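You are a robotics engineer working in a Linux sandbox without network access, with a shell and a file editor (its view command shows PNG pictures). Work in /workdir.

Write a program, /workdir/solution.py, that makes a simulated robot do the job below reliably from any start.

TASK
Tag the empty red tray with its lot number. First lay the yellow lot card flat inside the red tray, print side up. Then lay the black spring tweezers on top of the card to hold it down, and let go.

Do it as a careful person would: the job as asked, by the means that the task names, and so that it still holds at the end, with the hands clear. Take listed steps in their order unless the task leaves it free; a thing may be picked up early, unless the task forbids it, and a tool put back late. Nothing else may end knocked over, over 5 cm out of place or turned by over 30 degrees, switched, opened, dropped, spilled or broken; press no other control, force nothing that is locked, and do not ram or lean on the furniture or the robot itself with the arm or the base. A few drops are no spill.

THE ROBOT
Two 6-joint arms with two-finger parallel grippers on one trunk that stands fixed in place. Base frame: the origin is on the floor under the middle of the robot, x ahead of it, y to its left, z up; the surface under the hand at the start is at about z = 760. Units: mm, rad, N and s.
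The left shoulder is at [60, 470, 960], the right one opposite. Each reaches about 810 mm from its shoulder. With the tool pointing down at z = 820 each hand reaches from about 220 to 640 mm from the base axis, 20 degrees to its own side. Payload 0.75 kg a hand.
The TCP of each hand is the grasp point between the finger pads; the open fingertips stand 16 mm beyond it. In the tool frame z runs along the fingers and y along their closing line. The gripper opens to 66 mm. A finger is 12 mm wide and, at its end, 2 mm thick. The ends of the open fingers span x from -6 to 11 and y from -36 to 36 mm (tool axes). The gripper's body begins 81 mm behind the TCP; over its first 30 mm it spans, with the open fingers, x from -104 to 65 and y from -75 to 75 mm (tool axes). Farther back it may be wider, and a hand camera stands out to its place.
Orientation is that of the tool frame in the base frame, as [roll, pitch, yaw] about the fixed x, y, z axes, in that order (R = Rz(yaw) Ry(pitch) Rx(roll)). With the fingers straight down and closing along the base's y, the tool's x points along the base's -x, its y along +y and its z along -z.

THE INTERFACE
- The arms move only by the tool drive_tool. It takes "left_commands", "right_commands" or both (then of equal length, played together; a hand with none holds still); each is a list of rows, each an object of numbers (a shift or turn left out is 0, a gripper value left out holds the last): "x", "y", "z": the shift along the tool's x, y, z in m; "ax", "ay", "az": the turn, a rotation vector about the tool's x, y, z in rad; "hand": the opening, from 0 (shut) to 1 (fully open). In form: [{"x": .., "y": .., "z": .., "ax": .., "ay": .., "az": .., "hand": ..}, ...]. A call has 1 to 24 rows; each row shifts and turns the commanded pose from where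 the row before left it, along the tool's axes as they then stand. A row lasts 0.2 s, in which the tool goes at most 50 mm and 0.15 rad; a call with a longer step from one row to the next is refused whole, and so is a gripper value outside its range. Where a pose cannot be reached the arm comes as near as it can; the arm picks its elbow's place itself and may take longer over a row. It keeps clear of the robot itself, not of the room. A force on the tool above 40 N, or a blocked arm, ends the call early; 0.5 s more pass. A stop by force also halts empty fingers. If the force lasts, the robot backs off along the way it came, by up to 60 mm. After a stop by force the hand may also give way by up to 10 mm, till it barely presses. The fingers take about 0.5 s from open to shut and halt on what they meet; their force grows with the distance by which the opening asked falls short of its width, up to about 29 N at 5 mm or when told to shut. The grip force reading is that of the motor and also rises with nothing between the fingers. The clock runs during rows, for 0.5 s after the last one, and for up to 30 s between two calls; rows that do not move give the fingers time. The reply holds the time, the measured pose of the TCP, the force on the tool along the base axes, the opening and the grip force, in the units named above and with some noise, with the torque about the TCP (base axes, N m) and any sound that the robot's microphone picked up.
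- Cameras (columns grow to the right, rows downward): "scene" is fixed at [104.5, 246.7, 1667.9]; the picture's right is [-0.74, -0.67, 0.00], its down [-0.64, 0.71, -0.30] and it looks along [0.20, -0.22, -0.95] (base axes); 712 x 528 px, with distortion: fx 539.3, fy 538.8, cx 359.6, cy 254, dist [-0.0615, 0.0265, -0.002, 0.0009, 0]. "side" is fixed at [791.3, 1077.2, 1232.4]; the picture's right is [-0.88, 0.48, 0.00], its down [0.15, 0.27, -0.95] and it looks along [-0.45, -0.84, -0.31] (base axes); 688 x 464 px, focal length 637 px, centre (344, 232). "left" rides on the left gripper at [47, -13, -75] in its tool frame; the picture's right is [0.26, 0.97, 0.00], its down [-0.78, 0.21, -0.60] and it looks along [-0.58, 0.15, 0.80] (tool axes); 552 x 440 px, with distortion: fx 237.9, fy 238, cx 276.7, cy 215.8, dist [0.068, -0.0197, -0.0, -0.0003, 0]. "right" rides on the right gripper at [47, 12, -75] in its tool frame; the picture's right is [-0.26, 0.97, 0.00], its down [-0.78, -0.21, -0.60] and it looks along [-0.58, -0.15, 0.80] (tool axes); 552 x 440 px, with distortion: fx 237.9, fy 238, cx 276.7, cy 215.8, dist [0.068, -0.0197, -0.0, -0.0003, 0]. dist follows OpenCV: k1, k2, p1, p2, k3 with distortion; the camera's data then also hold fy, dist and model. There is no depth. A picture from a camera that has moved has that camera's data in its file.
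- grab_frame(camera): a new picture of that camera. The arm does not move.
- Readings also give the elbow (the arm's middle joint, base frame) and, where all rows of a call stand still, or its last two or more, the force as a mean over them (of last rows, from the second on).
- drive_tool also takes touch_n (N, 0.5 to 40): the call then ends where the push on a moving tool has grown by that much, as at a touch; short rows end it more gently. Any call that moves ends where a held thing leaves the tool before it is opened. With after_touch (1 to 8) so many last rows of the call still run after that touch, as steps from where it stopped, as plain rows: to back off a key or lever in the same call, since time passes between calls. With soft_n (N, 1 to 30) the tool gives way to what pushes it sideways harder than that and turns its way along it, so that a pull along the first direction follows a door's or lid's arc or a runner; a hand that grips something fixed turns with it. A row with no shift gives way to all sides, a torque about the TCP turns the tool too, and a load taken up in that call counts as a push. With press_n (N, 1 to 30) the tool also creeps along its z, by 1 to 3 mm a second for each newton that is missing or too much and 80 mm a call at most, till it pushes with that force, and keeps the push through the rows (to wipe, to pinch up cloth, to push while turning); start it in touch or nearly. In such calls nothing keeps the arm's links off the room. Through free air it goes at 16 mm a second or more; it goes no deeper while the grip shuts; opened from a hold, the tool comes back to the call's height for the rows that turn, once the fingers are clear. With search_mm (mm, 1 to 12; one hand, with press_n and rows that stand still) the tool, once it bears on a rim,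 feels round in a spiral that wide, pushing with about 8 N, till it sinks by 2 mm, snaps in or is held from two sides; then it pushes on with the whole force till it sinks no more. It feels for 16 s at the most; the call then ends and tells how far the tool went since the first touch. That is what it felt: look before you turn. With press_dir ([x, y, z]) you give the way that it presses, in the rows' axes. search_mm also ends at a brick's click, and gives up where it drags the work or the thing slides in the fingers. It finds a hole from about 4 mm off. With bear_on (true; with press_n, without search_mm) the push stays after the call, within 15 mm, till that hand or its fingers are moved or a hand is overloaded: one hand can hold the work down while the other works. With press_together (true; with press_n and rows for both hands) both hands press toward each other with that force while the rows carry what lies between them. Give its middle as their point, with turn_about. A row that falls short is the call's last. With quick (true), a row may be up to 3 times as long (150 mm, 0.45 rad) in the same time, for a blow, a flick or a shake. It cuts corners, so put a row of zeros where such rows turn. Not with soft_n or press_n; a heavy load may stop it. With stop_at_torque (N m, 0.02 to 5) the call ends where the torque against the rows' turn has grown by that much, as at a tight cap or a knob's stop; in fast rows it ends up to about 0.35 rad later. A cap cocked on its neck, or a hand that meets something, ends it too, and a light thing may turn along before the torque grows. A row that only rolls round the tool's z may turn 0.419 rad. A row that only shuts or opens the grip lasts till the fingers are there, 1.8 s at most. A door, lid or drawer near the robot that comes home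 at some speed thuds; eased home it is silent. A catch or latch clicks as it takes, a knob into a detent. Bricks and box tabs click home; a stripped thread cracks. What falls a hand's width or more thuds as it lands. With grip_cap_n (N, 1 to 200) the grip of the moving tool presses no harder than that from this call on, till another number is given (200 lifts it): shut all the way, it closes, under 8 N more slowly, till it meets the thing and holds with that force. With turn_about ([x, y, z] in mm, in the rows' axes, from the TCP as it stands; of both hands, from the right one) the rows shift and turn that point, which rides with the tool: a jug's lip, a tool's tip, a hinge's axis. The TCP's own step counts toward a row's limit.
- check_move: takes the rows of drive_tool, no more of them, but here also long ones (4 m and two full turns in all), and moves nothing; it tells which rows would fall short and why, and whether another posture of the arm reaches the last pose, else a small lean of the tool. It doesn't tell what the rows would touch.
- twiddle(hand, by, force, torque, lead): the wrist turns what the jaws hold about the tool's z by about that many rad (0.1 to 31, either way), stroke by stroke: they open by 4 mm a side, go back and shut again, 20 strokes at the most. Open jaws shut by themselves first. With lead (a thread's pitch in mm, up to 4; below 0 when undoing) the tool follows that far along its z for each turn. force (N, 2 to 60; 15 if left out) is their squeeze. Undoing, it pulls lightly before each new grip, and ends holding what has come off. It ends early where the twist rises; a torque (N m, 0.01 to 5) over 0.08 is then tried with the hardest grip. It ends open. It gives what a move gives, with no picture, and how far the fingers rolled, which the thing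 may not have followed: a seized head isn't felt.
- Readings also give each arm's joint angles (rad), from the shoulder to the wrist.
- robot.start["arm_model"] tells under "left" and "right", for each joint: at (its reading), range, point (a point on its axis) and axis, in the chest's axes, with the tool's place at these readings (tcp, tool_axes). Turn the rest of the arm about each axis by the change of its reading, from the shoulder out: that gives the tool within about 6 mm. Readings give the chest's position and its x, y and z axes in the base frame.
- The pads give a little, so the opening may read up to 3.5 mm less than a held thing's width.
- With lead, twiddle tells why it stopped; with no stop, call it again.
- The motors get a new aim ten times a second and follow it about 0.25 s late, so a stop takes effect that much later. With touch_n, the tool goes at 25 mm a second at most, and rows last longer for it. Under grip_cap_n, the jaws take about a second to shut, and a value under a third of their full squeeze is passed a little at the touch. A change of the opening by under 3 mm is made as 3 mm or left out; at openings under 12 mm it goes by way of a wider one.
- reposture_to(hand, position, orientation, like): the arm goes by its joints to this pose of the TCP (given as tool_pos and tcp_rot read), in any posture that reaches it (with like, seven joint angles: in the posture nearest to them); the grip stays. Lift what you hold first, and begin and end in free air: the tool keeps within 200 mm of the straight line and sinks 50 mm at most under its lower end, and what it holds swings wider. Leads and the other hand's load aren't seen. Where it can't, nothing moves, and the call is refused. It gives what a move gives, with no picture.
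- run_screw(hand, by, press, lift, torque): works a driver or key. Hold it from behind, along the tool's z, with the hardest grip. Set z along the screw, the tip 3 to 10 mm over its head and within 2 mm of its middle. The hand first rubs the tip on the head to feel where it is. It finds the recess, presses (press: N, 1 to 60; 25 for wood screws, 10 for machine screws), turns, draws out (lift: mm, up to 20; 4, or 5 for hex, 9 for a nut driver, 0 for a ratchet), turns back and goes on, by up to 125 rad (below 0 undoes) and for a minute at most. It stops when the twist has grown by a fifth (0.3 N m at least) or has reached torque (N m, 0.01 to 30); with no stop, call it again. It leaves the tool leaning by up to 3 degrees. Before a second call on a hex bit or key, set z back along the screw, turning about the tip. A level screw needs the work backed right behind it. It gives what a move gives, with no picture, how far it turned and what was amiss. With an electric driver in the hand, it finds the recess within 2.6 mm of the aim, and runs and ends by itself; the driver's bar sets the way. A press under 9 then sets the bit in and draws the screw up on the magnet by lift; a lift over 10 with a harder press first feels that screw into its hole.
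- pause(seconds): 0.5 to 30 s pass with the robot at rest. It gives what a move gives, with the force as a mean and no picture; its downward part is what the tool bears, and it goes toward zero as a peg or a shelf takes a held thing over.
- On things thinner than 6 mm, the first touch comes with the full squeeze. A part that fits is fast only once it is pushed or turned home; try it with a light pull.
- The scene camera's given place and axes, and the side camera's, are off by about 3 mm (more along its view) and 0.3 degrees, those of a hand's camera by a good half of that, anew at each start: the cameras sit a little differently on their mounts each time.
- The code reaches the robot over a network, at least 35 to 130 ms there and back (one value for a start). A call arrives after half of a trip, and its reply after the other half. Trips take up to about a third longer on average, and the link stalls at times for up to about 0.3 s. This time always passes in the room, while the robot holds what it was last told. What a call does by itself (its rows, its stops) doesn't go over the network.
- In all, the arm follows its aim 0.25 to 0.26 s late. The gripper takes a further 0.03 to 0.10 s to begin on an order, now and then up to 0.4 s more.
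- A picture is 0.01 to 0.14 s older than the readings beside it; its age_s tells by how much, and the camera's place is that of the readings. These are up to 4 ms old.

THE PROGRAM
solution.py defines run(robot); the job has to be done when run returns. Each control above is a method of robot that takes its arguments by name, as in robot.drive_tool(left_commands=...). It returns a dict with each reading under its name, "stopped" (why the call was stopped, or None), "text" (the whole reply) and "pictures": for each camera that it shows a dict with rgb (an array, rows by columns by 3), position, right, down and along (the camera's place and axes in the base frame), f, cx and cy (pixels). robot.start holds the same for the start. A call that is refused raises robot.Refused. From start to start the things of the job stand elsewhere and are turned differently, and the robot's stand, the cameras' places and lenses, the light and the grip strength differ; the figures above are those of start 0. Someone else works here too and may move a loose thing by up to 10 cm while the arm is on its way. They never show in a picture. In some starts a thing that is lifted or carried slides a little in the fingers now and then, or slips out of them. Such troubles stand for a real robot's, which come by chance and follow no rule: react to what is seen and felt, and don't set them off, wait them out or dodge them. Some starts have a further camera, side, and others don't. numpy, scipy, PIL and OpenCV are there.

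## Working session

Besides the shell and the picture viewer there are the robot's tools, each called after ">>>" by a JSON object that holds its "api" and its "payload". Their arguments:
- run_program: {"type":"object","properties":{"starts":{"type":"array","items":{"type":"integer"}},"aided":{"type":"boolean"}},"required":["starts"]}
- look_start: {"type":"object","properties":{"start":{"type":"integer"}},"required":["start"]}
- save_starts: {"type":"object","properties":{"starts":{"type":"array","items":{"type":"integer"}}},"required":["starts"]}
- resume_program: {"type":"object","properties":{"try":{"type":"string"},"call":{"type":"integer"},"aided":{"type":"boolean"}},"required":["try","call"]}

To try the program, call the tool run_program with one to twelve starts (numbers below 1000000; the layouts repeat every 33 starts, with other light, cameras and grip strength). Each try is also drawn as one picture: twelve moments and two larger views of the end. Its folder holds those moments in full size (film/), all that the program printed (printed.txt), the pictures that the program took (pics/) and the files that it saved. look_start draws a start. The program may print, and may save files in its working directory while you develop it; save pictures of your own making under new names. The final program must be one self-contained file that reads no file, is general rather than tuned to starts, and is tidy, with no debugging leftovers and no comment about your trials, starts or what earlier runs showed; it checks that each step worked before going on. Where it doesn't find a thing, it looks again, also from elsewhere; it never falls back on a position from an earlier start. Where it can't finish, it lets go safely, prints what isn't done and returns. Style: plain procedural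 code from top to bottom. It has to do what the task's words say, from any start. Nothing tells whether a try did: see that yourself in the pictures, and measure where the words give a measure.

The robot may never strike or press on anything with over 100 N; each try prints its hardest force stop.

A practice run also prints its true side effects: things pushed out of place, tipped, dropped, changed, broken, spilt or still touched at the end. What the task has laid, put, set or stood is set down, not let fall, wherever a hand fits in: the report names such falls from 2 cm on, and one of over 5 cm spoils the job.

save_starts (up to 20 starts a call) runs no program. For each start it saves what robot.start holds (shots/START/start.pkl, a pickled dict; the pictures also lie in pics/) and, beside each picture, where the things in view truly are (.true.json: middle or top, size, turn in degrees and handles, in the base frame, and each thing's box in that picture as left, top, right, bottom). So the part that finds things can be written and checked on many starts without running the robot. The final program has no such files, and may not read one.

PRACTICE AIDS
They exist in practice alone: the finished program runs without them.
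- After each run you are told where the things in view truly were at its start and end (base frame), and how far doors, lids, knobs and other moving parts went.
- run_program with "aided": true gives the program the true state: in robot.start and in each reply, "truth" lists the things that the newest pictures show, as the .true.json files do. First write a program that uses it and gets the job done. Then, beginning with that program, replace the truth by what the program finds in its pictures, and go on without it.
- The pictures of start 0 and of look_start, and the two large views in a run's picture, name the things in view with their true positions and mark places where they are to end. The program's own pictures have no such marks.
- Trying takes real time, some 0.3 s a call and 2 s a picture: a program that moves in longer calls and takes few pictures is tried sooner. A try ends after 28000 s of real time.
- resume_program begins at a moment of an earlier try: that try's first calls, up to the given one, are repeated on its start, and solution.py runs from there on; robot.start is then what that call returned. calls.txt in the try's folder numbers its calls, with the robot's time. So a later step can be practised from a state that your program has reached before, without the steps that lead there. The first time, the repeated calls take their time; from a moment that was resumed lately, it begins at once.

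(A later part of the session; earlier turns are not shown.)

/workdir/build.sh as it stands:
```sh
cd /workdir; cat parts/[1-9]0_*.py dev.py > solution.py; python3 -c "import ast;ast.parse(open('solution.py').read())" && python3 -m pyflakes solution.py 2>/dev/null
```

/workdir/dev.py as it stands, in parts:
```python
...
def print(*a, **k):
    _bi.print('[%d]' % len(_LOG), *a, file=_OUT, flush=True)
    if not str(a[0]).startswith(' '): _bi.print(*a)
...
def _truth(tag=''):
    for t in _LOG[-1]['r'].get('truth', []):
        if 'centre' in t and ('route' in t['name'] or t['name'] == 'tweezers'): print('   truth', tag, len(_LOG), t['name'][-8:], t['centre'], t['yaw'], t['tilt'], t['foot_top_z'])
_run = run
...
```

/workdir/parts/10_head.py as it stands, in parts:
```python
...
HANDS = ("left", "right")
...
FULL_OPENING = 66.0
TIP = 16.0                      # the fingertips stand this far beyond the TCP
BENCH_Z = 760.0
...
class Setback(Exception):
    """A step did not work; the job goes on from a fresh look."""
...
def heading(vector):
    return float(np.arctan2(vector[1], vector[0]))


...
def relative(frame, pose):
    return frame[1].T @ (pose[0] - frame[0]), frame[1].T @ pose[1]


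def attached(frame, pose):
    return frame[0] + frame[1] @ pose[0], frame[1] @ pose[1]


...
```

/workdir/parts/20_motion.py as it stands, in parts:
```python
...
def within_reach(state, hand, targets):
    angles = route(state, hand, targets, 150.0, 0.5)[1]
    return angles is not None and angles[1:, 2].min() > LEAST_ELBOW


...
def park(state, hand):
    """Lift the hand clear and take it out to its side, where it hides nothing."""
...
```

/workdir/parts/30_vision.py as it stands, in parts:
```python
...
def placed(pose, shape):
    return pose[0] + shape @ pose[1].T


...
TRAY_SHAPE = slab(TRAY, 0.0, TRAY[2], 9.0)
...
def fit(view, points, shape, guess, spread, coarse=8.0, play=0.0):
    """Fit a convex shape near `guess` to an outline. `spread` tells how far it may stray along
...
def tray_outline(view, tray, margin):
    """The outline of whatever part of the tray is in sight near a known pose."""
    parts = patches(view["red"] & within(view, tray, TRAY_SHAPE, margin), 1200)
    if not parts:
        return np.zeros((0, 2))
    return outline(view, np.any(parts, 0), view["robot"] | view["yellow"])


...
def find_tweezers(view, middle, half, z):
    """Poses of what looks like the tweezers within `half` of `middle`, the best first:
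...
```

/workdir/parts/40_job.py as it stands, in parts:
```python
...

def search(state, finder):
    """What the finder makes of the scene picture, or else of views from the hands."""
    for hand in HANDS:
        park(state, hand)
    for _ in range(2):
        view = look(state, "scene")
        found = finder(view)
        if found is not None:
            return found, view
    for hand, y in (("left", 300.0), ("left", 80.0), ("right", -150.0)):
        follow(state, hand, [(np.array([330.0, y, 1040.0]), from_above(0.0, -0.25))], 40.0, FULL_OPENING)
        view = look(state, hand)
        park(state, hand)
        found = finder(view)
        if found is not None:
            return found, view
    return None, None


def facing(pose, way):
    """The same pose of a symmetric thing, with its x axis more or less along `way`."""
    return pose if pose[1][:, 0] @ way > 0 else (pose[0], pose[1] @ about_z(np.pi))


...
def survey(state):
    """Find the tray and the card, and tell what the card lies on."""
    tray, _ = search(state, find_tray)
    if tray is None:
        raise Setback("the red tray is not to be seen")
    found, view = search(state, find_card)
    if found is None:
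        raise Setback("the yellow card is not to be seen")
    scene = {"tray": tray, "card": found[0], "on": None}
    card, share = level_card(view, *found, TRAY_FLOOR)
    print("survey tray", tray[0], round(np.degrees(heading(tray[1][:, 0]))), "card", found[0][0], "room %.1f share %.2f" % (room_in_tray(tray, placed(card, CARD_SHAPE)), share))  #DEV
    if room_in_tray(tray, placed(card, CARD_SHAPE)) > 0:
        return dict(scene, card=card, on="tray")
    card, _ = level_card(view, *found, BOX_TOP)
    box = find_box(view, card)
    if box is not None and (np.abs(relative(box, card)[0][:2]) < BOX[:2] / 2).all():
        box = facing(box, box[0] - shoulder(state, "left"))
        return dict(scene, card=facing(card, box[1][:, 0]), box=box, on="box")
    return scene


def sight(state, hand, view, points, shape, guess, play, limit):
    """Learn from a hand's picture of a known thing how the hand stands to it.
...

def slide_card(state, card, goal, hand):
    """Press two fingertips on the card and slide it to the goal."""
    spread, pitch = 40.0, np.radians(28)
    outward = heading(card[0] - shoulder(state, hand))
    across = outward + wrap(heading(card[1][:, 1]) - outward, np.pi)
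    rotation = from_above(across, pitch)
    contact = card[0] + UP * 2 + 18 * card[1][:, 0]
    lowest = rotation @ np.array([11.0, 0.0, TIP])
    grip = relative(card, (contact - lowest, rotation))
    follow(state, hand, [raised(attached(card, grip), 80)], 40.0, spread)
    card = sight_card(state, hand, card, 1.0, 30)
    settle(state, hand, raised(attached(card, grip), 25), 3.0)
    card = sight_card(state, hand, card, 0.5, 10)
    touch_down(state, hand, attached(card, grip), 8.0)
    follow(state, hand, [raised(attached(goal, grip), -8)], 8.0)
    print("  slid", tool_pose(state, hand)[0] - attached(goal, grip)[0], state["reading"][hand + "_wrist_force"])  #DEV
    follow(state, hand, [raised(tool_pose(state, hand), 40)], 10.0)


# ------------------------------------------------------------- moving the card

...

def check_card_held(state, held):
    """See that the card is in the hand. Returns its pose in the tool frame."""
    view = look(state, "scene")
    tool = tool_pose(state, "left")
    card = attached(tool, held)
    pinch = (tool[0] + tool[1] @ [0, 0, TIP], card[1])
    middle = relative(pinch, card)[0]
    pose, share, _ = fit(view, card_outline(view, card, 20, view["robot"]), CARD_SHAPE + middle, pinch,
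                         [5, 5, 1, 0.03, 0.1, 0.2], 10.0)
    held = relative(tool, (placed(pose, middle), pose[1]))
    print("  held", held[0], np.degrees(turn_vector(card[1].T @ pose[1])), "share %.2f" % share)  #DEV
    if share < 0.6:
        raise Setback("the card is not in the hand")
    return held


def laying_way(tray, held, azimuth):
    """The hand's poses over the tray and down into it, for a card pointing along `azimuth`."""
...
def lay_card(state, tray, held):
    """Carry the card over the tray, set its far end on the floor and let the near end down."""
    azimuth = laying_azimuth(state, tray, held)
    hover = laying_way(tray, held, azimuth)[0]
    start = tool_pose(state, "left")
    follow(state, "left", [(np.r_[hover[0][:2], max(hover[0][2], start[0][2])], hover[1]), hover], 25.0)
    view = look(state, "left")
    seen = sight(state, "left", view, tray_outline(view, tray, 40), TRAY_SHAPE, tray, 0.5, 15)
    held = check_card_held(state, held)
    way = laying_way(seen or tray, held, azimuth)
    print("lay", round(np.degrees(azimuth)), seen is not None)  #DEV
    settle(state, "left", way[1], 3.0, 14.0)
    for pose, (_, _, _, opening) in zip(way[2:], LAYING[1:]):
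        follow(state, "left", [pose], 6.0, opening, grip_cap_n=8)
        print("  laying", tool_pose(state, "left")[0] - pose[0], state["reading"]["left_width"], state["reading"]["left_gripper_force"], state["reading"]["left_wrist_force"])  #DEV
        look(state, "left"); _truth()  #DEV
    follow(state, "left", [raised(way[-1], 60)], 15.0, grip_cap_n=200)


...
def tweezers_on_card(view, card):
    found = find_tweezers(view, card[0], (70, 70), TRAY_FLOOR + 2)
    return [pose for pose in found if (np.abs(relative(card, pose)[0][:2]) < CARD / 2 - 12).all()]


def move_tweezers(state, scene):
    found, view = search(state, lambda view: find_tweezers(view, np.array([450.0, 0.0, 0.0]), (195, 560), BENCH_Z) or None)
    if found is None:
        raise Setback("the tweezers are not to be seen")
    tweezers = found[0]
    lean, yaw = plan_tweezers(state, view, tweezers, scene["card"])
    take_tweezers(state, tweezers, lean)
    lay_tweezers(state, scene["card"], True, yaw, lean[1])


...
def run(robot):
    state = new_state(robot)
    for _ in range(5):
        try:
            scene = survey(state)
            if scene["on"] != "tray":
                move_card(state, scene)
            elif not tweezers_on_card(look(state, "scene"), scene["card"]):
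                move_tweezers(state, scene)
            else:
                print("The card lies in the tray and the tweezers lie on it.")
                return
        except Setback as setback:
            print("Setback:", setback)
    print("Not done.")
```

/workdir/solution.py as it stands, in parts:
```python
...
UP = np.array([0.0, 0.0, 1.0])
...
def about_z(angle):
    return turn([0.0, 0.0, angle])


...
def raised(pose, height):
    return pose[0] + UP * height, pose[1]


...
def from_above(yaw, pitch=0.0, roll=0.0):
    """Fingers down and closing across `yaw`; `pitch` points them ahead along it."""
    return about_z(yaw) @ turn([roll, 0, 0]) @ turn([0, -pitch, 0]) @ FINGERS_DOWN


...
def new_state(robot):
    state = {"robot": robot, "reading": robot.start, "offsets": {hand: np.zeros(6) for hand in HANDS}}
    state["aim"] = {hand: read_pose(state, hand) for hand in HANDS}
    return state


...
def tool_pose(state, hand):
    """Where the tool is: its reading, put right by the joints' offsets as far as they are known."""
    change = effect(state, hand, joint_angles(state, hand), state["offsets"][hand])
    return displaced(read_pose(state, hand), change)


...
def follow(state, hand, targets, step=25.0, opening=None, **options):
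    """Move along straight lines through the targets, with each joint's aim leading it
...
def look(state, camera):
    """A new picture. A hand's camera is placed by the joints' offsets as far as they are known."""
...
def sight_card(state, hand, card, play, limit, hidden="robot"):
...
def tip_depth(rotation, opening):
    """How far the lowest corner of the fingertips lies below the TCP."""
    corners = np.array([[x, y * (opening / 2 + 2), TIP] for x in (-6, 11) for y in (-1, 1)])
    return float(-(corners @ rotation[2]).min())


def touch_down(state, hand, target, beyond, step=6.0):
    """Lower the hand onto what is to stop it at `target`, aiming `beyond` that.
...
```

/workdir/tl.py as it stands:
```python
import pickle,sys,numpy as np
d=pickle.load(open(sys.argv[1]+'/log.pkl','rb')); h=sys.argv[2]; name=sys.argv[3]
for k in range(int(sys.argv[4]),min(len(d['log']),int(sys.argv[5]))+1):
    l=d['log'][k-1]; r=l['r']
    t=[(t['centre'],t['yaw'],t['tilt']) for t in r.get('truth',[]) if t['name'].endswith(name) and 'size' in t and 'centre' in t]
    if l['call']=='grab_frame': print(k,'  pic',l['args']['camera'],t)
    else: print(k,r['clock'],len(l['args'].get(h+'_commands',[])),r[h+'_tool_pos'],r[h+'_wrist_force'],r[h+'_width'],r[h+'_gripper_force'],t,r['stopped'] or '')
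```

View /workdir/v/a.png

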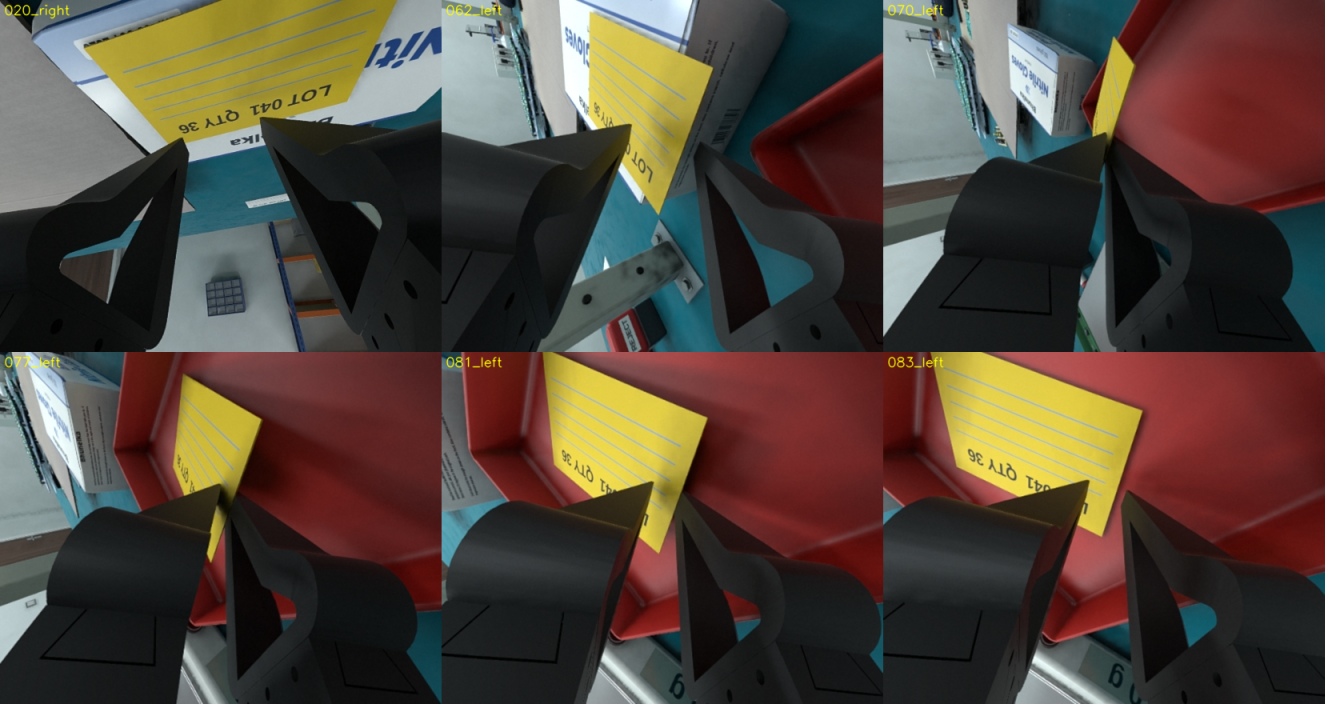

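```bash
cd /workdir; cat > exp.py <<'E'
def card_truth(S):
    t=[t for t in S['reading']['truth'] if t['name'].endswith('card') and 'size' in t][0]
    return np.array(t['centre']),t['yaw']
def run(robot):
    S=new_state(robot); h='right'
    follow(S,h,[raised(tool_pose(S,h),10)]); look(S,'right')
    sign=1
    for pitch,roll,gap,press,step in [(0,0,40,8,8),(0,0,0,8,8),(0,0,40,18,8),(28,0,40,18,8),(28,0,0,8,8),(0,20,0,8,8),(28,0,40,8,2),(28,0,40,3,8),(0,0,40,3,8),(0,-12,0,8,8)]:
        c,_=card_truth(S); sign=1 if c[1]<-190 else -1
        R=from_above(0,np.radians(pitch),np.radians(roll))
        p=c-R@[2.5,0,16]; p[2]=828+tip_depth(R,gap)-2.5
        follow(S,h,[(p+UP*25,R)],20,gap)
        touch_down(S,h,(p,R),press)
        a=tool_pose(S,h)[0]; c0,_=card_truth(S)
        follow(S,h,[(p-UP*press+[0,35*sign,0],R)],step)
        b=tool_pose(S,h)[0]; c1,y=card_truth(S)
        print(pitch,roll,gap,press,step,'hand',b-a,'card',c1-c0,y,S['reading']['right_wrist_force'])
        follow(S,h,[raised(tool_pose(S,h),25)],10)
E
cat parts/[1-9]0_*.py exp.py dev.py > solution.py
```

```text
(no output)
```

>>> {"api": "resume_program", "payload": {"try": "009_start16", "call": 15, "aided": true}}

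```text
start 16: the program crashed; ended at 45 s after 12 calls; force stops 1, the hardest at 52 N; side effects: route card is still touched; picture: runs/010_start16/film.png
truly, at the start (base frame, mm): lot 041 route card middle [420.0, -133.0, 827.0], turned -90.0 degrees; red reject tray top [365.0, 80.0, 764.0], turned -28.0 degrees; tweezers middle [301.0, 275.0, 761.0], turned -174.0 degrees; bench lamp switch middle [542.0, -80.0, 1090.0], turned to 12.0 degrees (shut -12.0, open 12.0); red reject tray middle [365.0, 80.0, 780.0], turned -28.0 degrees; tweezer leg middle [305.0, 275.0, 770.0], turned to 10.6 degrees (shut 11.0, open 0.0); box of nitrile gloves middle [420.0, -193.0, 793.0], turned -90.0 degrees; tare key middle [528.0, 110.0, 786.0], slid to -0.0 (shut 0.0, open 2.0); bench scale middle [650.0, 190.0, 786.0], turned -90.0 degrees; circuit board panel middle [365.0, -435.0, 769.0], turned 179.0 degrees
truly, at the end (base frame, mm): lot 041 route card middle [423.0, -204.0, 827.0], turned -89.0 degrees; red reject tray top [365.0, 80.0, 764.0], turned -28.0 degrees; tweezers middle [301.0, 275.0, 761.0], turned -174.0 degrees; box of nitrile gloves middle [421.0, -192.0, 793.0], turned -90.0 degrees; circuit board panel middle [365.0, -435.0, 769.0], turned 179.0 degrees; circuit board panel middle [540.0, -435.0, 769.0], turned 180.0 degrees; red reject tray middle [365.0, 80.0, 780.0], turned -28.0 degrees; bench lamp switch middle [542.0, -80.0, 1090.0], turned to 12.0 degrees (shut -12.0, open 12.0); tare key middle [528.0, 110.0, 786.0], slid to -0.0 (shut 0.0, open 2.0); cardboard cover sheet middle [466.0, -571.0, 803.0], turned -90.0 degrees; pass stamp middle [720.0, 20.0, 795.0], turned -90.0 degrees; plastic separator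 sheet middle [429.0, -601.0, 800.0], turned -90.0 degrees; plastic separator sheet middle [448.0, -606.0, 779.0], turned -90.0 degrees; marker pen middle [800.0, -10.0, 769.0], turned -84.0 degrees; tweezer leg middle [305.0, 275.0, 770.0], turned to 10.6 degrees (shut 11.0, open 0.0)
truly, parts that move: bench lamp switch turns from -12 (shut) to 12 (open) degrees: 12 at the start, 12 to 12 on the way, 12 at the end; tweezer leg turns from 11 (shut) to 0 (open) degrees: 10.6 at the start, 10.6 to 10.6 on the way, 10.6 at the end; tare key slides from 0 (shut) to 2 (open) mm: -0 at the start, -0 to -0 on the way, -0 at the end
0 0 40 8 8 hand [10.3 29.4  0.8] card [11. 29.  1.] -89.0 [-11.0, -17.5, 20.6]
0 0 0 8 8 hand [ -0.1 -25.5   1.1] card [  1. -25.   0.] -89.0 [9.8, 12.6, 10.0]
STOP stopped in row 8 (right hand): the force on the tool passed its limit at 52 N (the readings are from after the stop); the commanded pose is now the measured one []
Traceback (most recent call last):
  File "solution.py", line 1053, in run
    try: _run(_Rob(robot))
         ~~~~^^^^^^^^^^^^^
  File "solution.py", line 1019, in run
    touch_down(S,h,(p,R),press)
    ~~~~~~~~~~^^^^^^^^^^^^^^^^^
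  File "solution.py", line 719, in touch_down
    follow(state, hand, [raised(target, -beyond)], step)
    ~~~~~~^^^^^^^^^^^^^^^^^^^^^^^^^^^^^^^^^^^^^^^^^^^^^^
  File "solution.py", line 242, in follow
    raise Setback("the %s arm was stopped: %s" % (hand, stopped))
<run_path>.Setback: the right arm was stopped: stopped in row 8 (right hand): the force on the tool passed its limit at 52 N (the readings are from after the stop); the commanded pose is now the measured one
```

```bash
cd /workdir; cat > exp.py <<'E'
def card_truth(S):
    t=[t for t in S['reading']['truth'] if t['name'].endswith('card') and 'size' in t][0]
    return np.array(t['centre']),t['yaw']
def run(robot):
    S=new_state(robot); h='right'
    follow(S,h,[raised(tool_pose(S,h),40)]); look(S,'right')
    follow(S,h,[raised(tool_pose(S,h),5)])
    for yaw,pitch,roll,gap,press,step in [(90,0,0,40,5,8),(90,8,0,40,5,8),(90,16,0,40,5,8),(90,16,0,0,5,8),(90,26,0,40,5,8),(0,0,10,0,5,8),(0,0,20,0,5,8),(0,0,20,30,5,8),(0,-10,0,40,5,8),(0,8,0,40,5,8),(-45,-18,0,40,5,8),(45,10,10,0,5,8)]:
        c,y=card_truth(S); sign=1 if c[1]<-190 else -1
        R=from_above(np.radians(yaw),np.radians(pitch),np.radians(roll))
        p=c-R@[2.5,0,16]; p[2]=828+tip_depth(R,gap)
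        try:
            follow(S,h,[(p+UP*45,R)],20,gap)
            sight_card(S,h,(c-UP,about_z(np.radians(y))),1.0,25)
            held=touch_down(S,h,(p,R),press)
            a=tool_pose(S,h)[0]; c0,_=card_truth(S); f=S['reading']['right_wrist_force']
            follow(S,h,[(p-UP*press+[0,35*sign,0],R)],step)
            b=tool_pose(S,h)[0]; c1,y=card_truth(S)
            print(yaw,pitch,roll,gap,'held %.1f'%held,'hand',b-a,'card',c1-c0,y,f[2],S['reading']['right_wrist_force'][2])
        except Setback as e: print(e)
        follow(S,h,[raised(tool_pose(S,h),35)],10)
E
cat parts/[1-9]0_*.py exp.py dev.py > solution.py
```

```text
(no output)
```

>>> {"api": "resume_program", "payload": {"try": "009_start16", "call": 15, "aided": true}}

```text
start 16: the program ran to its end; ended at 136 s after 63 calls; force stops 0; side effects: none; picture: runs/011_start16/film.png
truly, at the start (base frame, mm): lot 041 route card middle [420.0, -133.0, 827.0], turned -90.0 degrees; red reject tray top [365.0, 80.0, 764.0], turned -28.0 degrees; tweezers middle [301.0, 275.0, 761.0], turned -174.0 degrees; bench lamp switch middle [542.0, -80.0, 1090.0], turned to 12.0 degrees (shut -12.0, open 12.0); red reject tray middle [365.0, 80.0, 780.0], turned -28.0 degrees; tweezer leg middle [305.0, 275.0, 770.0], turned to 10.6 degrees (shut 11.0, open 0.0); box of nitrile gloves middle [420.0, -193.0, 793.0], turned -90.0 degrees; tare key middle [528.0, 110.0, 786.0], slid to -0.0 (shut 0.0, open 2.0); bench scale middle [650.0, 190.0, 786.0], turned -90.0 degrees; circuit board panel middle [365.0, -435.0, 769.0], turned 179.0 degrees
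truly, at the end (base frame, mm): lot 041 route card middle [469.0, -171.0, 827.0], turned -92.0 degrees; red reject tray top [365.0, 80.0, 764.0], turned -28.0 degrees; tweezers middle [301.0, 275.0, 761.0], turned -174.0 degrees; box of nitrile gloves middle [421.0, -191.0, 793.0], turned -90.0 degrees; bench lamp switch middle [542.0, -80.0, 1090.0], turned to 12.0 degrees (shut -12.0, open 12.0); red reject tray middle [365.0, 80.0, 780.0], turned -28.0 degrees; circuit board panel middle [540.0, -435.0, 769.0], turned 180.0 degrees; tare key middle [528.0, 110.0, 786.0], slid to -0.0 (shut 0.0, open 2.0); circuit board panel middle [365.0, -435.0, 769.0], turned 179.0 degrees; cardboard cover sheet middle [466.0, -571.0, 803.0], turned -90.0 degrees; bench scale middle [650.0, 190.0, 786.0], turned -90.0 degrees; tweezer leg middle [305.0, 275.0, 770.0], turned to 10.6 degrees (shut 11.0, open 0.0); plastic separator sheet middle [429.0, -601.0, 800.0], turned -90.0 degrees; plastic separator sheet middle [448.0, -606.0, 779.0], turned -90.0 degrees
truly, parts that move: bench lamp switch turns from -12 (shut) to 12 (open) degrees: 12 at the start, 12 to 12 on the way, 12 at the end; tweezer leg turns from 11 (shut) to 0 (open) degrees: 10.6 at the start, 10.6 to 10.6 on the way, 10.6 at the end; tare key slides from 0 (shut) to 2 (open) mm: -0 at the start, -0 to -0 on the way, -0 at the end
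90 0 0 40 held 2.1 hand [ 4.48 32.15  0.76] card [ 5. 32.  0.] -89.0 23.2 12.1
90 8 0 40 held 2.3 hand [  0.57 -31.12   0.85] card [  1. -26.   1.] -89.0 21.5 2.8
90 16 0 40 held 2.1 hand [ 5.17 31.8   0.27] card [ 6. 30.  0.] -89.0 18.8 10.6
90 16 0 0 held 1.2 hand [  0.47 -32.49   1.21] card [  1. -27.   1.] -89.0 18.6 0.7
90 26 0 40 held 1.9 hand [ 5.68 32.48  0.15] card [ 6. 31.  0.] -90.0 16.4 12.1
0 0 10 0 held 1.9 hand [ -0.52 -31.45   0.31] card [  0. -26.   1.] -90.0 17.6 3.0
0 0 20 0 held 1.7 hand [ 6.48 31.53  0.35] card [ 8. 31.  1.] -91.0 17.9 11.3
0 0 20 30 held 1.7 hand [ -1.22 -32.69   1.12] card [ -1. -27.   1.] -91.0 19.2 2.9
0 -10 0 40 held 0.7 hand [  1.11 -30.56   1.07] card [  2. -26.   1.] -91.0 20.0 4.1
0 8 0 40 held 2.1 hand [ 7.05 29.8   0.62] card [ 8. 28.  0.] -91.0 19.8 11.1
-45 -18 0 40 held 0.9 hand [  0.41 -30.04   0.97] card [  1. -26.   1.] -92.0 16.5 1.9
45 10 10 0 held 1.5 hand [ 7.44 32.61  0.59] card [ 8. 32.  0.] -92.0 19.1 10.9
```

```bash
cd /workdir; grep -E "touch|sight" runs/011_start16/trace.txt | cut -c1-150 | head -12; python3 tl.py runs/011_start16 right card 1 29 | grep -v pic
```

```text
[5]   sight right 483 share 0.91 off 6.6 thing [0.7  0.04 0.  ] offsets [ 0.38  0.22  0.08  0.27 -1.73 -0.77]
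[6]   touch [ 0.72 -0.53 -2.93] held 2.1 [0.4, 1.6, 23.2]
[10]   sight right 501 share 0.85 off 1.8 thing [1.05 0.86 0.  ] offsets [ 0.44  0.03  0.31  0.29 -1.95 -1.32]
[11]   touch [-0.64  1.04 -2.73] held 2.3 [1.0, 1.4, 21.5]
[15]   sight right 441 share 0.93 off 1.1 thing [0.63 0.13 0.  ] offsets [ 0.55 -0.04  0.44  0.22 -2.11 -1.39]
[16]   touch [ 0.19 -0.71 -2.87] held 2.1 [-1.3, -1.7, 18.8]
[20]   sight right 385 share 0.76 off 17.4 thing [-0.13 -4.04  0.  ] offsets [ 2.23  0.36 -0.1  -0.06 -3.36 -0.38]
[21]   touch [-1.03  2.41 -3.76] held 1.2 [-1.2, -0.4, 18.6]
[25]   sight right 417 share 0.98 off 12.8 thing [-0.21  3.62  0.  ] offsets [ 0.74  0.12  0.22  0.54 -2.1  -1.46]
[26]   touch [ 0.56  0.59 -3.07] held 1.9 [-0.9, -4.9, 16.4]
[30]   sight right 587 share 0.98 off 5.9 thing [1.01 1.14 0.  ] offsets [ 0.43 -0.03  0.53 -0.2  -2.09 -1.1 ]
[31]   touch [-0.    0.78 -3.15] held 1.9 [-1.5, -2.8, 17.6]
1 27.1 4 [406.3, -238.5, 908.6] [1.6, -0.1, -9.9] 40.1 0.1 [([405.0, -215.0, 827.0], -89.0, 0)] 
3 28.5 3 [405.6, -237.4, 910.6] [0.7, 1.1, -9.5] 40.1 0.0 [([405.0, -215.0, 827.0], -89.0, 0)] 
4 33.0 19 [406.3, -213.3, 882.3] [-12.0, -9.4, -1.0] 40.1 0.1 [([405.0, -215.0, 827.0], -89.0, 0)] 
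6 35.6 9 [403.8, -219.0, 843.1] [0.4, 1.6, 23.2] 39.9 0.0 [([405.0, -215.0, 826.0], -89.0, 0)] 
7 37.6 7 [408.7, -187.1, 843.9] [-10.0, -13.7, 12.1] 40.1 0.1 [([410.0, -183.0, 826.0], -89.0, 0)] 
8 39.5 6 [407.2, -186.5, 871.6] [0.2, -0.1, -9.5] 40.1 0.1 [([410.0, -183.0, 827.0], -89.0, 0)] 
9 40.9 4 [406.2, -188.3, 882.9] [14.3, 10.9, -1.4] 40.1 0.1 [([410.0, -183.0, 827.0], -89.0, 0)] 
11 43.6 9 [407.8, -187.4, 843.8] [1.0, 1.4, 21.5] 39.5 0.0 [([412.0, -181.0, 826.0], -89.0, 0)] 
12 45.6 7 [407.9, -218.1, 844.6] [9.7, 11.5, 2.8] 40.1 0.2 [([413.0, -207.0, 827.0], -89.0, 0)] 
13 47.4 6 [409.2, -218.8, 874.3] [0.6, 1.2, -8.6] 40.1 0.0 [([413.0, -207.0, 827.0], -89.0, 0)] 
14 48.9 4 [409.5, -214.2, 886.9] [13.1, 9.7, -3.8] 40.1 0.0 [([413.0, -207.0, 827.0], -89.0, 0)] 
16 51.7 10 [411.2, -214.4, 844.6] [-1.3, -1.7, 18.8] 39.5 0.1 [([415.0, -206.0, 826.0], -89.0, 0)] 
17 53.7 7 [416.8, -183.1, 844.7] [-10.0, -11.0, 10.6] 40.1 0.9 [([421.0, -176.0, 826.0], -89.0, 0)] 
18 55.5 6 [416.5, -182.2, 873.7] [0.2, -0.1, -9.2] 40.1 0.0 [([421.0, -175.0, 827.0], -89.0, 0)] 
19 56.8 3 [420.7, -182.5, 886.8] [-0.7, 1.1, -9.6] 0.0 25.3 [([421.0, -175.0, 827.0], -89.0, 0)] 
21 59.6 10 [420.2, -192.5, 844.2] [-1.2, -0.4, 18.6] 0.0 25.7 [([421.0, -175.0, 826.0], -89.0, 0)] 
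22 61.6 7 [419.1, -224.0, 845.5] [11.8, 10.6, 0.7] 0.0 26.2 [([422.0, -202.0, 827.0], -89.0, 0)] 
23 63.5 6 [420.1, -225.0, 875.4] [2.9, 2.1, -8.6] 0.0 25.2 [([422.0, -202.0, 827.0], -89.0, 0)] 
24 64.9 4 [418.2, -221.9, 887.2] [14.0, 7.4, -2.4] 40.1 0.1 [([422.0, -202.0, 827.0], -89.0, 0)] 
26 67.7 10 [420.1, -211.5, 845.5] [-0.9, -4.9, 16.4] 39.7 0.0 [([425.0, -199.0, 826.0], -90.0, 0)] 
27 69.8 7 [426.3, -179.6, 845.4] [-7.9, -10.0, 12.1] 39.9 0.1 [([431.0, -168.0, 826.0], -90.0, 0)] 
28 71.6 6 [426.3, -179.5, 874.8] [0.1, 0.2, -8.5] 40.1 0.1 [([432.0, -166.0, 827.0], -90.0, 0)] 
29 75.8 18 [434.5, -177.3, 883.4] [-12.6, -8.9, -0.5] 0.0 25.6 [([432.0, -166.0, 827.0], -90.0, 0)] 
```

```bash
cd /workdir; python3 - <<'E'
p='parts/40_job.py'; s=open(p).read()
a=s.index('def slide_card'); b=s.index('# ------------------------------------------------------------- moving the card')
s=s[:a]+'''def slide_card(state, card, goal, hand):
    """Press two fingertips on the card and slide it to the goal."""
    spread, press = 40.0, 13.0
    for pitch in np.radians([14, 28]):
        rotation = from_above(heading(-card[1][:, 0]), pitch)
        spot = placed(card, np.array([15.0, 0.0, 2.0])) - rotation @ np.array([2.5, 0.0, TIP])
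        grip = relative(card, (np.r_[spot[:2], card[0][2] + 2 + tip_depth(rotation, spread)], rotation))
        if within_reach(state, hand, [raised(attached(card, grip), 70), raised(attached(goal, grip), 40)]):
            break
    follow(state, hand, [raised(attached(card, grip), 70)], 40.0, spread)
    card = sight_card(state, hand, card, 1.0, 30)
    follow(state, hand, [raised(attached(card, grip), 30)], 15.0)
    card = sight_card(state, hand, card, 0.4, 10)
    touch_down(state, hand, attached(card, grip), press)
    follow(state, hand, [raised(attached(goal, grip), -press)], 8.0)
    print("  slid", tool_pose(state, hand)[0] - attached(goal, grip)[0], state["reading"][hand + "_wrist_force"])  #DEV
    follow(state, hand, [raised(tool_pose(state, hand), 40)], 10.0)


'''+s[b:]
s=s.replace('''    view = look(state, "left")
    seen = sight(state, "left", view, tray_outline(view, tray, 40), TRAY_SHAPE, tray, 0.5, 15)
    held = check_card_held(state, held)
    way = laying_way(seen or tray, held, azimuth)
    print("lay", round(np.degrees(azimuth)), seen is not None)  #DEV
''','''    view = look(state, "scene")
    held = check_card_held(state, view, held)
    tray, share, _ = fit(view, tray_outline(view, tray, 80), TRAY_SHAPE, tray, [40, 40, 0, 0, 0, 0.3], 25.0)
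    way = laying_way(tray, held, azimuth)
    print("lay", round(np.degrees(azimuth)), tray[0], "share %.2f" % share)  #DEV
''')
s=s.replace('''def check_card_held(state, held):
    """See that the card is in the hand. Returns its pose in the tool frame."""
    view = look(state, "scene")
''','''def check_card_held(state, view, held):
    """See that the card is in the hand. Returns its pose in the tool frame."""
''')
s=s.replace('''        look(state, "left"); _truth()  #DEV
''','''        _truth()  #DEV
''')
s=s.replace("for _ in range(5):\n        try:","for _ in range(8):\n        try:")
s=s.replace('''    tray, _ = search(state, find_tray)
    if tray is None:
        raise Setback("the red tray is not to be seen")
    found, view = search(state, find_card)
    if found is None:
        raise Setback("the yellow card is not to be seen")
    scene = {"tray": tray, "card": found[0], "on": None}
''','''    for hand in HANDS:
        park(state, hand)
    overview = look(state, "scene")
    tray, _ = search(state, overview, find_tray, "the red tray")
    found, view = search(state, overview, find_card, "the yellow card")
    scene = {"view": overview, "tray": tray, "card": found[0], "on": None}
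''')
a=s.index('def search'); b=s.index('def facing')
s=s[:a]+'''def other_views(state):
    """A new scene picture, then views from the hands, which are parked again after each."""
    yield look(state, "scene")
    for hand, y in (("left", 300.0), ("left", 80.0), ("right", -150.0)):
        follow(state, hand, [(np.array([330.0, y, 1040.0]), from_above(0.0, -0.25))], 40.0, FULL_OPENING)
        view = look(state, hand)
        park(state, hand)
        yield view


def search(state, overview, finder, name):
    """What the finder makes of the overview, or else of other views; and the view that showed it."""
    for views in ([overview], other_views(state)):
        for view in views:
            found = finder(view)
            if found:
                return found, view
    raise Setback(name + " cannot be found")


'''+s[b:]
s=s.replace('''    found, view = search(state, lambda view: find_tweezers(view, np.array([450.0, 0.0, 0.0]), (195, 560), BENCH_Z) or None)
    if found is None:
        raise Setback("the tweezers are not to be seen")
''','''    found, view = search(state, scene["view"], tweezers_on_bench, "the tweezers")
''')
s=s.replace('''def move_tweezers''','''def tweezers_on_bench(view):
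    return find_tweezers(view, np.array([450.0, 0.0, 0.0]), (195, 560), BENCH_Z)


def move_tweezers''')
s=s.replace('tweezers_on_card(look(state, "scene"), scene["card"])','tweezers_on_card(scene["view"], scene["card"])')
open(p,'w').write(s)
p='dev.py'; s=open(p).read()
s=s.replace("""if 'centre' in t and ('route' in t['name'] or t['name'] == 'tweezers'): print""","""if 'centre' in t and 'size' in t and (('route' in t['name'] and not tag) or (tag and t['name'] == 'tweezers')): print""")
open(p,'w').write(s)
E
sh build.sh
```

```text
(no output)
```

>>> {"api": "run_program", "payload": {"starts": [16,12,2,15], "aided": true}}

```text
start 16: the program ran to its end; ended at 186 s after 102 calls; force stops 7, the hardest at 56 N; side effects: none; picture: runs/012_start16/film.png
truly, at the start (base frame, mm): lot 041 route card middle [420.0, -133.0, 827.0], turned -90.0 degrees; red reject tray top [365.0, 80.0, 764.0], turned -28.0 degrees; tweezers middle [301.0, 275.0, 761.0], turned -174.0 degrees; bench lamp switch middle [542.0, -80.0, 1090.0], turned to 12.0 degrees (shut -12.0, open 12.0); red reject tray middle [365.0, 80.0, 780.0], turned -28.0 degrees; tweezer leg middle [305.0, 275.0, 770.0], turned to 10.6 degrees (shut 11.0, open 0.0); box of nitrile gloves middle [420.0, -193.0, 793.0], turned -90.0 degrees; tare key middle [528.0, 110.0, 786.0], slid to -0.0 (shut 0.0, open 2.0); bench scale middle [650.0, 190.0, 786.0], turned -90.0 degrees; circuit board panel middle [365.0, -435.0, 769.0], turned 179.0 degrees
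truly, at the end (base frame, mm): lot 041 route card middle [367.0, 65.0, 765.0], turned -90.0 degrees; red reject tray top [365.0, 80.0, 764.0], turned -28.0 degrees; tweezers middle [301.0, 286.0, 761.0], turned -174.0 degrees; tweezer leg middle [304.0, 286.0, 770.0], turned to 10.6 degrees (shut 11.0, open 0.0); red reject tray middle [365.0, 80.0, 780.0], turned -28.0 degrees; tare key middle [528.0, 110.0, 786.0], slid to -0.0 (shut 0.0, open 2.0); plastic separator sheet middle [429.0, -601.0, 800.0], turned -90.0 degrees; cardboard cover sheet middle [466.0, -571.0, 803.0], turned -90.0 degrees; plastic separator sheet middle [448.0, -606.0, 779.0], turned -90.0 degrees; circuit board panel middle [365.0, -435.0, 769.0], turned 179.0 degrees; bench scale middle [650.0, 190.0, 786.0], turned -90.0 degrees; circuit board panel middle [540.0, -435.0, 769.0], turned 180.0 degrees
truly, parts that move: bench lamp switch turns from -12 (shut) to 12 (open) degrees: 12 at the start, 12 to 12 on the way, 12 at the end; tweezer leg turns from 11 (shut) to 0 (open) degrees: 10.6 at the start, 9.6 to 10.6 on the way, 10.6 at the end; tare key slides from 0 (shut) to 2 (open) mm: -0 at the start, -0 to -0 on the way, -0 at the end
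limit at 46 N (the readings are from after the stop); the commanded pose is now the measured one []
tweezers width 13.9 [0.19 1.42 0.91]
Setback: the tweezers are not in the hand
survey tray [364.11  79.19 760.  ] 152 card [367.31  64.19 765.48] room 10.1 share 1.00
plan 0.4 [0. 0. 0. 0.] clear 30.8
STOP stopped in row 7 (left hand): the force on the tool passed its limit at 48 N (the readings are from after the stop); the commanded pose is now the measured one []
Setback: the left arm was stopped: stopped in row 7 (left hand): the force on the tool passed its limit at 48 N (the readings are from after the stop); the commanded pose is now the measured one
survey tray [364.11  79.19 760.  ] 152 card [367.32  64.17 765.44] room 10.1 share 1.00
plan 0.4 [0. 0. 0. 0.] clear 30.6
STOP stopped in row 1 (left hand): the force on the tool passed its limit at 56 N (the readings are from after the stop); the commanded pose is now the measured one []
tweezers width 8.7 [-0.17  5.89  0.93]
Setback: the tweezers are not in the hand
survey tray [364.11  79.19 760.  ] 152 card [367.39  64.19 765.81] room 10.1 share 1.00
plan 0.4 [0. 0. 0. 0.] clear 37.0
STOP stopped in row 7 (left hand): the force on the tool passed its limit at 50 N (the readings are from after the stop); the commanded pose is now the measured one []
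Setback: the left arm was stopped: stopped in row 7 (left hand): the force on the tool passed its limit at 50 N (the readings are from after the stop); the commanded pose is now the measured one
survey tray [364.12  79.17 760.  ] 152 card [367.42  64.18 765.98] room 10.1 share 1.00
plan 0.4 [0. 0. 0. 0.] clear 36.9
STOP stopped in row 7 (left hand): the force on the tool passed its limit at 47 N (the readings are from after the stop); the commanded pose is now the measured one []
Setback: the left arm was stopped: stopped in row 7 (left hand): the force on the tool passed its limit at 47 N (the readings are from after the stop); the commanded pose is now the measured one
survey tray [364.09  79.19 760.  ] 152 card [367.33  64.19 765.53] room 10.1 share 1.00
plan 0.4 [0. 0. 0. 0.] clear 36.9
STOP stopped in row 8 (left hand): the force on the tool passed its limit at 43 N (the readings are from after the stop); the commanded pose is now the measured one []
Setback: the left arm was stopped: stopped in row 8 (left hand): the force on the tool passed its limit at 43 N (the readings are from after the stop); the commanded pose is now the measured one
Not done.

start 12: the program ran to its end; ended at 81 s after 47 calls; force stops 0; side effects: none; picture: runs/012_start12/film.png
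truly, at the start (base frame, mm): lot 041 route card middle [420.0, -83.0, 827.0], turned -90.0 degrees; red reject tray top [386.0, 139.0, 764.0], turned 10.0 degrees; tweezers middle [495.0, 338.0, 761.0], turned 81.0 degrees; box of nitrile gloves middle [420.0, -143.0, 793.0], turned -90.0 degrees; bench lamp switch middle [542.0, -30.0, 1090.0], turned to 12.0 degrees (shut -12.0, open 12.0); red reject tray middle [386.0, 139.0, 780.0], turned 10.0 degrees; tare key middle [528.0, 160.0, 786.0], slid to -0.0 (shut 0.0, open 2.0); tweezer leg middle [495.0, 335.0, 770.0], turned to 10.6 degrees (shut 11.0, open 0.0); bench scale middle [650.0, 240.0, 786.0], turned -90.0 degrees; circuit board panel middle [365.0, -385.0, 769.0], turned 179.0 degrees; reject stamp middle [720.0, -10.0, 795.0], turned -90.0 degrees; pass stamp middle [720.0, 70.0, 795.0], turned -90.0 degrees; circuit board panel middle [540.0, -385.0, 769.0], turned 180.0 degrees
truly, at the end (base frame, mm): lot 041 route card middle [394.0, 112.0, 765.0], turned -80.0 degrees; red reject tray top [386.0, 139.0, 764.0], turned 10.0 degrees; tweezers middle [388.0, 131.0, 767.0], turned 100.0 degrees; plastic separator sheet middle [430.0, -551.0, 800.0], turned -90.0 degrees; cardboard cover sheet middle [467.0, -521.0, 803.0], turned -90.0 degrees; plastic separator sheet middle [448.0, -555.0, 779.0], turned -90.0 degrees; circuit board panel middle [365.0, -385.0, 769.0], turned 179.0 degrees; circuit board panel middle [540.0, -385.0, 769.0], turned 180.0 degrees
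truly, parts that move: bench lamp switch turns from -12 (shut) to 12 (open) degrees: 12 at the start, 12 to 12 on the way, 12 at the end; tare key slides from 0 (shut) to 2 (open) mm: -0 at the start, -0 to -0 on the way, -0 at the end; tweezer leg turns from 11 (shut) to 0 (open) degrees: 10.6 at the start, 8.1 to 10.7 on the way, 10.6 at the end; top pedestal drawer slides from 0 (shut) to 455 (open) mm: 0 at the start, 0 to 0 on the way, 0 at the end
survey tray [388.03 146.36 760.  ] 10 card [422.01 -76.72 817.51] room -198.4 share 0.81
card: overhang 17.3 askew 0.2 skew 0.0
lay -80 [387.76 144.84 760.  ] share 1.00
survey tray [388.05 146.24 760.  ] 10 card [393.93 121.81 755.97] room 5.2 share 1.00
plan 4.1 [ 0.  0. 16.  0.] clear 12.2
tweezers width 8.6 [ 3.87 -1.84 -1.89]
survey tray [388.14 146.18 760.  ] 10 card [396.15 120.55 753.62] room 3.3 share 0.99
The card lies in the tray and the tweezers lie on it.

start 2: the program ran to its end; ended at 163 s after 92 calls; force stops 3, the hardest at 42 N; side effects: none; picture: runs/012_start2/film.png
truly, at the start (base frame, mm): lot 041 route card middle [420.0, -133.0, 827.0], turned -90.0 degrees; red reject tray top [400.0, 60.0, 764.0], turned -90.0 degrees; tweezers middle [351.0, 190.0, 761.0], turned -1.0 degrees; box of nitrile gloves middle [420.0, -193.0, 793.0], turned -90.0 degrees; bench lamp switch middle [542.0, -80.0, 1090.0], turned to 12.0 degrees (shut -12.0, open 12.0); tweezer leg middle [348.0, 190.0, 770.0], turned to 10.6 degrees (shut 11.0, open 0.0); red reject tray middle [400.0, 60.0, 780.0], turned -90.0 degrees; tare key middle [528.0, 110.0, 786.0], slid to -0.0 (shut 0.0, open 2.0); circuit board panel middle [540.0, -435.0, 769.0], turned 180.0 degrees; bench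 scale middle [650.0, 190.0, 786.0], turned -90.0 degrees; reject stamp middle [720.0, -60.0, 795.0], turned -90.0 degrees; cardboard cover sheet middle [466.0, -571.0, 803.0], turned -90.0 degrees
truly, at the end (base frame, mm): lot 041 route card middle [406.0, 28.0, 765.0], turned -90.0 degrees; red reject tray top [400.0, 60.0, 764.0], turned -90.0 degrees; tweezers middle [402.0, 25.0, 767.0], turned 91.0 degrees; plastic separator sheet middle [429.0, -601.0, 800.0], turned -90.0 degrees; cardboard cover sheet middle [466.0, -571.0, 803.0], turned -90.0 degrees; circuit board panel middle [540.0, -435.0, 769.0], turned 180.0 degrees
truly, parts that move: bench lamp switch turns from -12 (shut) to 12 (open) degrees: 12 at the start, 12 to 12 on the way, 12 at the end; tweezer leg turns from 11 (shut) to 0 (open) degrees: 10.6 at the start, 7.3 to 10.7 on the way, 10.6 at the end; tare key slides from 0 (shut) to 2 (open) mm: -0 at the start, -0 to -0 on the way, -0 at the end
survey tray [403.63  56.78 760.  ] 90 card [ 423.85 -136.74  815.55] room -163.9 share 0.87
card: overhang 17.9 askew 0.3 skew 0.0
lay -90 [401.87  56.13 760.  ] share 0.98
survey tray [403.8   56.69 760.  ] 90 card [403.3   29.95 766.18] room 10.6 share 1.00
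plan 9.2 [180.   0. -24.   0.] clear 6.2
STOP stopped in row 1 (left hand): the force on the tool passed its limit at 40 N (the readings are from after the stop); the commanded pose is now the measured one []
tweezers width 11.8 [-0.36 -0.06 -1.16]
survey tray [403.82  56.55 760.  ] 90 card [404.55  26.91 764.98] room 7.8 share 1.00
plan 9.1 [180.   0. -24.   0.] clear 6.3
STOP stopped in row 8 (left hand): the force on the tool passed its limit at 40 N (the readings are from after the stop); the commanded pose is now the measured one []
Setback: the left arm was stopped: stopped in row 8 (left hand): the force on the tool passed its limit at 40 N (the readings are from after the stop); the commanded pose is now the measured one
survey tray [403.83  56.56 760.  ] 90 card [404.52  27.01 765.07] room 7.9 share 1.00
plan 9.4 [180.   0. -24.   0.] clear 6.0
STOP stopped in row 8 (left hand): the force on the tool passed its limit at 42 N (the readings are from after the stop); the commanded pose is now the measured one []
Setback: the left arm was stopped: stopped in row 8 (left hand): the force on the tool passed its limit at 42 N (the readings are from after the stop); the commanded pose is now the measured one
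survey tray [403.86  56.59 760.  ] 90 card [404.58  26.93 764.87] room 7.8 share 1.00
plan 9.5 [180.   0. -24.   0.] clear 5.9
tweezers width 8.4 [ 3.51 -1.57 -2.18]
survey tray [404.01  56.38 760.  ] 90 card [408.02  24.47 760.15] room 5.6 share 0.98
The card lies in the tray and the tweezers lie on it.

start 15: the program ran to its end; ended at 133 s after 70 calls; force stops 0; side effects: none; picture: runs/012_start15/film.png
truly, at the start (base frame, mm): lot 041 route card middle [520.0, -183.0, 827.0], turned -90.0 degrees; red reject tray top [498.0, 1.0, 764.0], turned -9.0 degrees; tweezers middle [531.0, 208.0, 761.0], turned 94.0 degrees; red reject tray middle [498.0, 1.0, 780.0], turned -9.0 degrees; tweezer leg middle [531.0, 204.0, 770.0], turned to 10.6 degrees (shut 11.0, open 0.0); tare key middle [628.0, 60.0, 786.0], slid to -0.0 (shut 0.0, open 2.0); bench lamp switch middle [643.0, -130.0, 1090.0], turned to 12.0 degrees (shut -12.0, open 12.0); box of nitrile gloves middle [520.0, -243.0, 793.0], turned -90.0 degrees; bench scale middle [750.0, 140.0, 786.0], turned -90.0 degrees
truly, at the end (base frame, mm): lot 041 route card middle [529.0, -172.0, 827.0], turned -90.0 degrees; red reject tray top [498.0, 1.0, 764.0], turned -9.0 degrees; tweezers middle [531.0, 208.0, 761.0], turned 94.0 degrees; box of nitrile gloves middle [520.0, -242.0, 793.0], turned -90.0 degrees; red reject tray middle [498.0, 1.0, 780.0], turned -9.0 degrees; bench lamp switch middle [643.0, -130.0, 1090.0], turned to 12.0 degrees (shut -12.0, open 12.0); tare key middle [628.0, 60.0, 786.0], slid to -0.0 (shut 0.0, open 2.0); reject stamp middle [820.0, -110.0, 795.0], turned -90.0 degrees; circuit board panel middle [640.0, -485.0, 769.0], turned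 180.0 degrees; pass stamp middle [820.0, -30.0, 795.0], turned -90.0 degrees; tweezer leg middle [531.0, 204.0, 770.0], turned to 10.6 degrees (shut 11.0, open 0.0); bench scale middle [750.0, 140.0, 786.0], turned -90.0 degrees; marker pen middle [900.0, -60.0, 769.0], turned -84.0 degrees; cardboard cover sheet middle [567.0, -621.0, 803.0], turned -90.0 degrees
truly, parts that move: tweezer leg turns from 11 (shut) to 0 (open) degrees: 10.6 at the start, 10.6 to 10.6 on the way, 10.6 at the end; tare key slides from 0 (shut) to 2 (open) mm: -0 at the start, -0 to -0 on the way, -0 at the end; bench lamp switch turns from -12 (shut) to 12 (open) degrees: 12 at the start, 12 to 12 on the way, 12 at the end
survey tray [503.08   1.43 760.  ] 171 card [ 524.01 -181.59  829.67] room -158.4 share 0.72
card: overhang 18.5 askew 0.1 skew None
Setback: the card is no longer where it was
survey tray [503.08   1.42 760.  ] 171 card [ 544.83 -246.7   819.  ] room -223.3 share 0.73
card: overhang -44.9 askew 0.5 skew None
survey tray [503.09   1.45 760.  ] 171 card [ 546.26 -182.93  829.22] room -156.4 share 0.75
card: overhang 16.9 askew 0.6 skew None
survey tray [503.09   1.44 760.  ] 171 card [ 540.03 -176.02  828.8 ] room -148.8 share 0.74
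card: overhang 23.8 askew 0.6 skew None
survey tray [503.09   1.43 760.  ] 171 card [ 536.67 -173.81  830.54] room -147.4 share 0.73
card: overhang 25.7 askew 0.1 skew None
survey tray [503.09   1.44 760.  ] 171 card [ 536.27 -171.74  830.2 ] room -145.5 share 0.73
card: overhang 27.9 askew 0.0 skew None
survey tray [503.09   1.45 760.  ] 171 card [ 535.44 -171.18  830.56] room -145.0 share 0.72
card: overhang 28.4 askew 0.1 skew None
survey tray [503.1    1.45 760.  ] 171 card [ 533.59 -170.42  831.35] room -144.6 share 0.70
card: overhang 29.0 askew 0.3 skew None
Not done.
```

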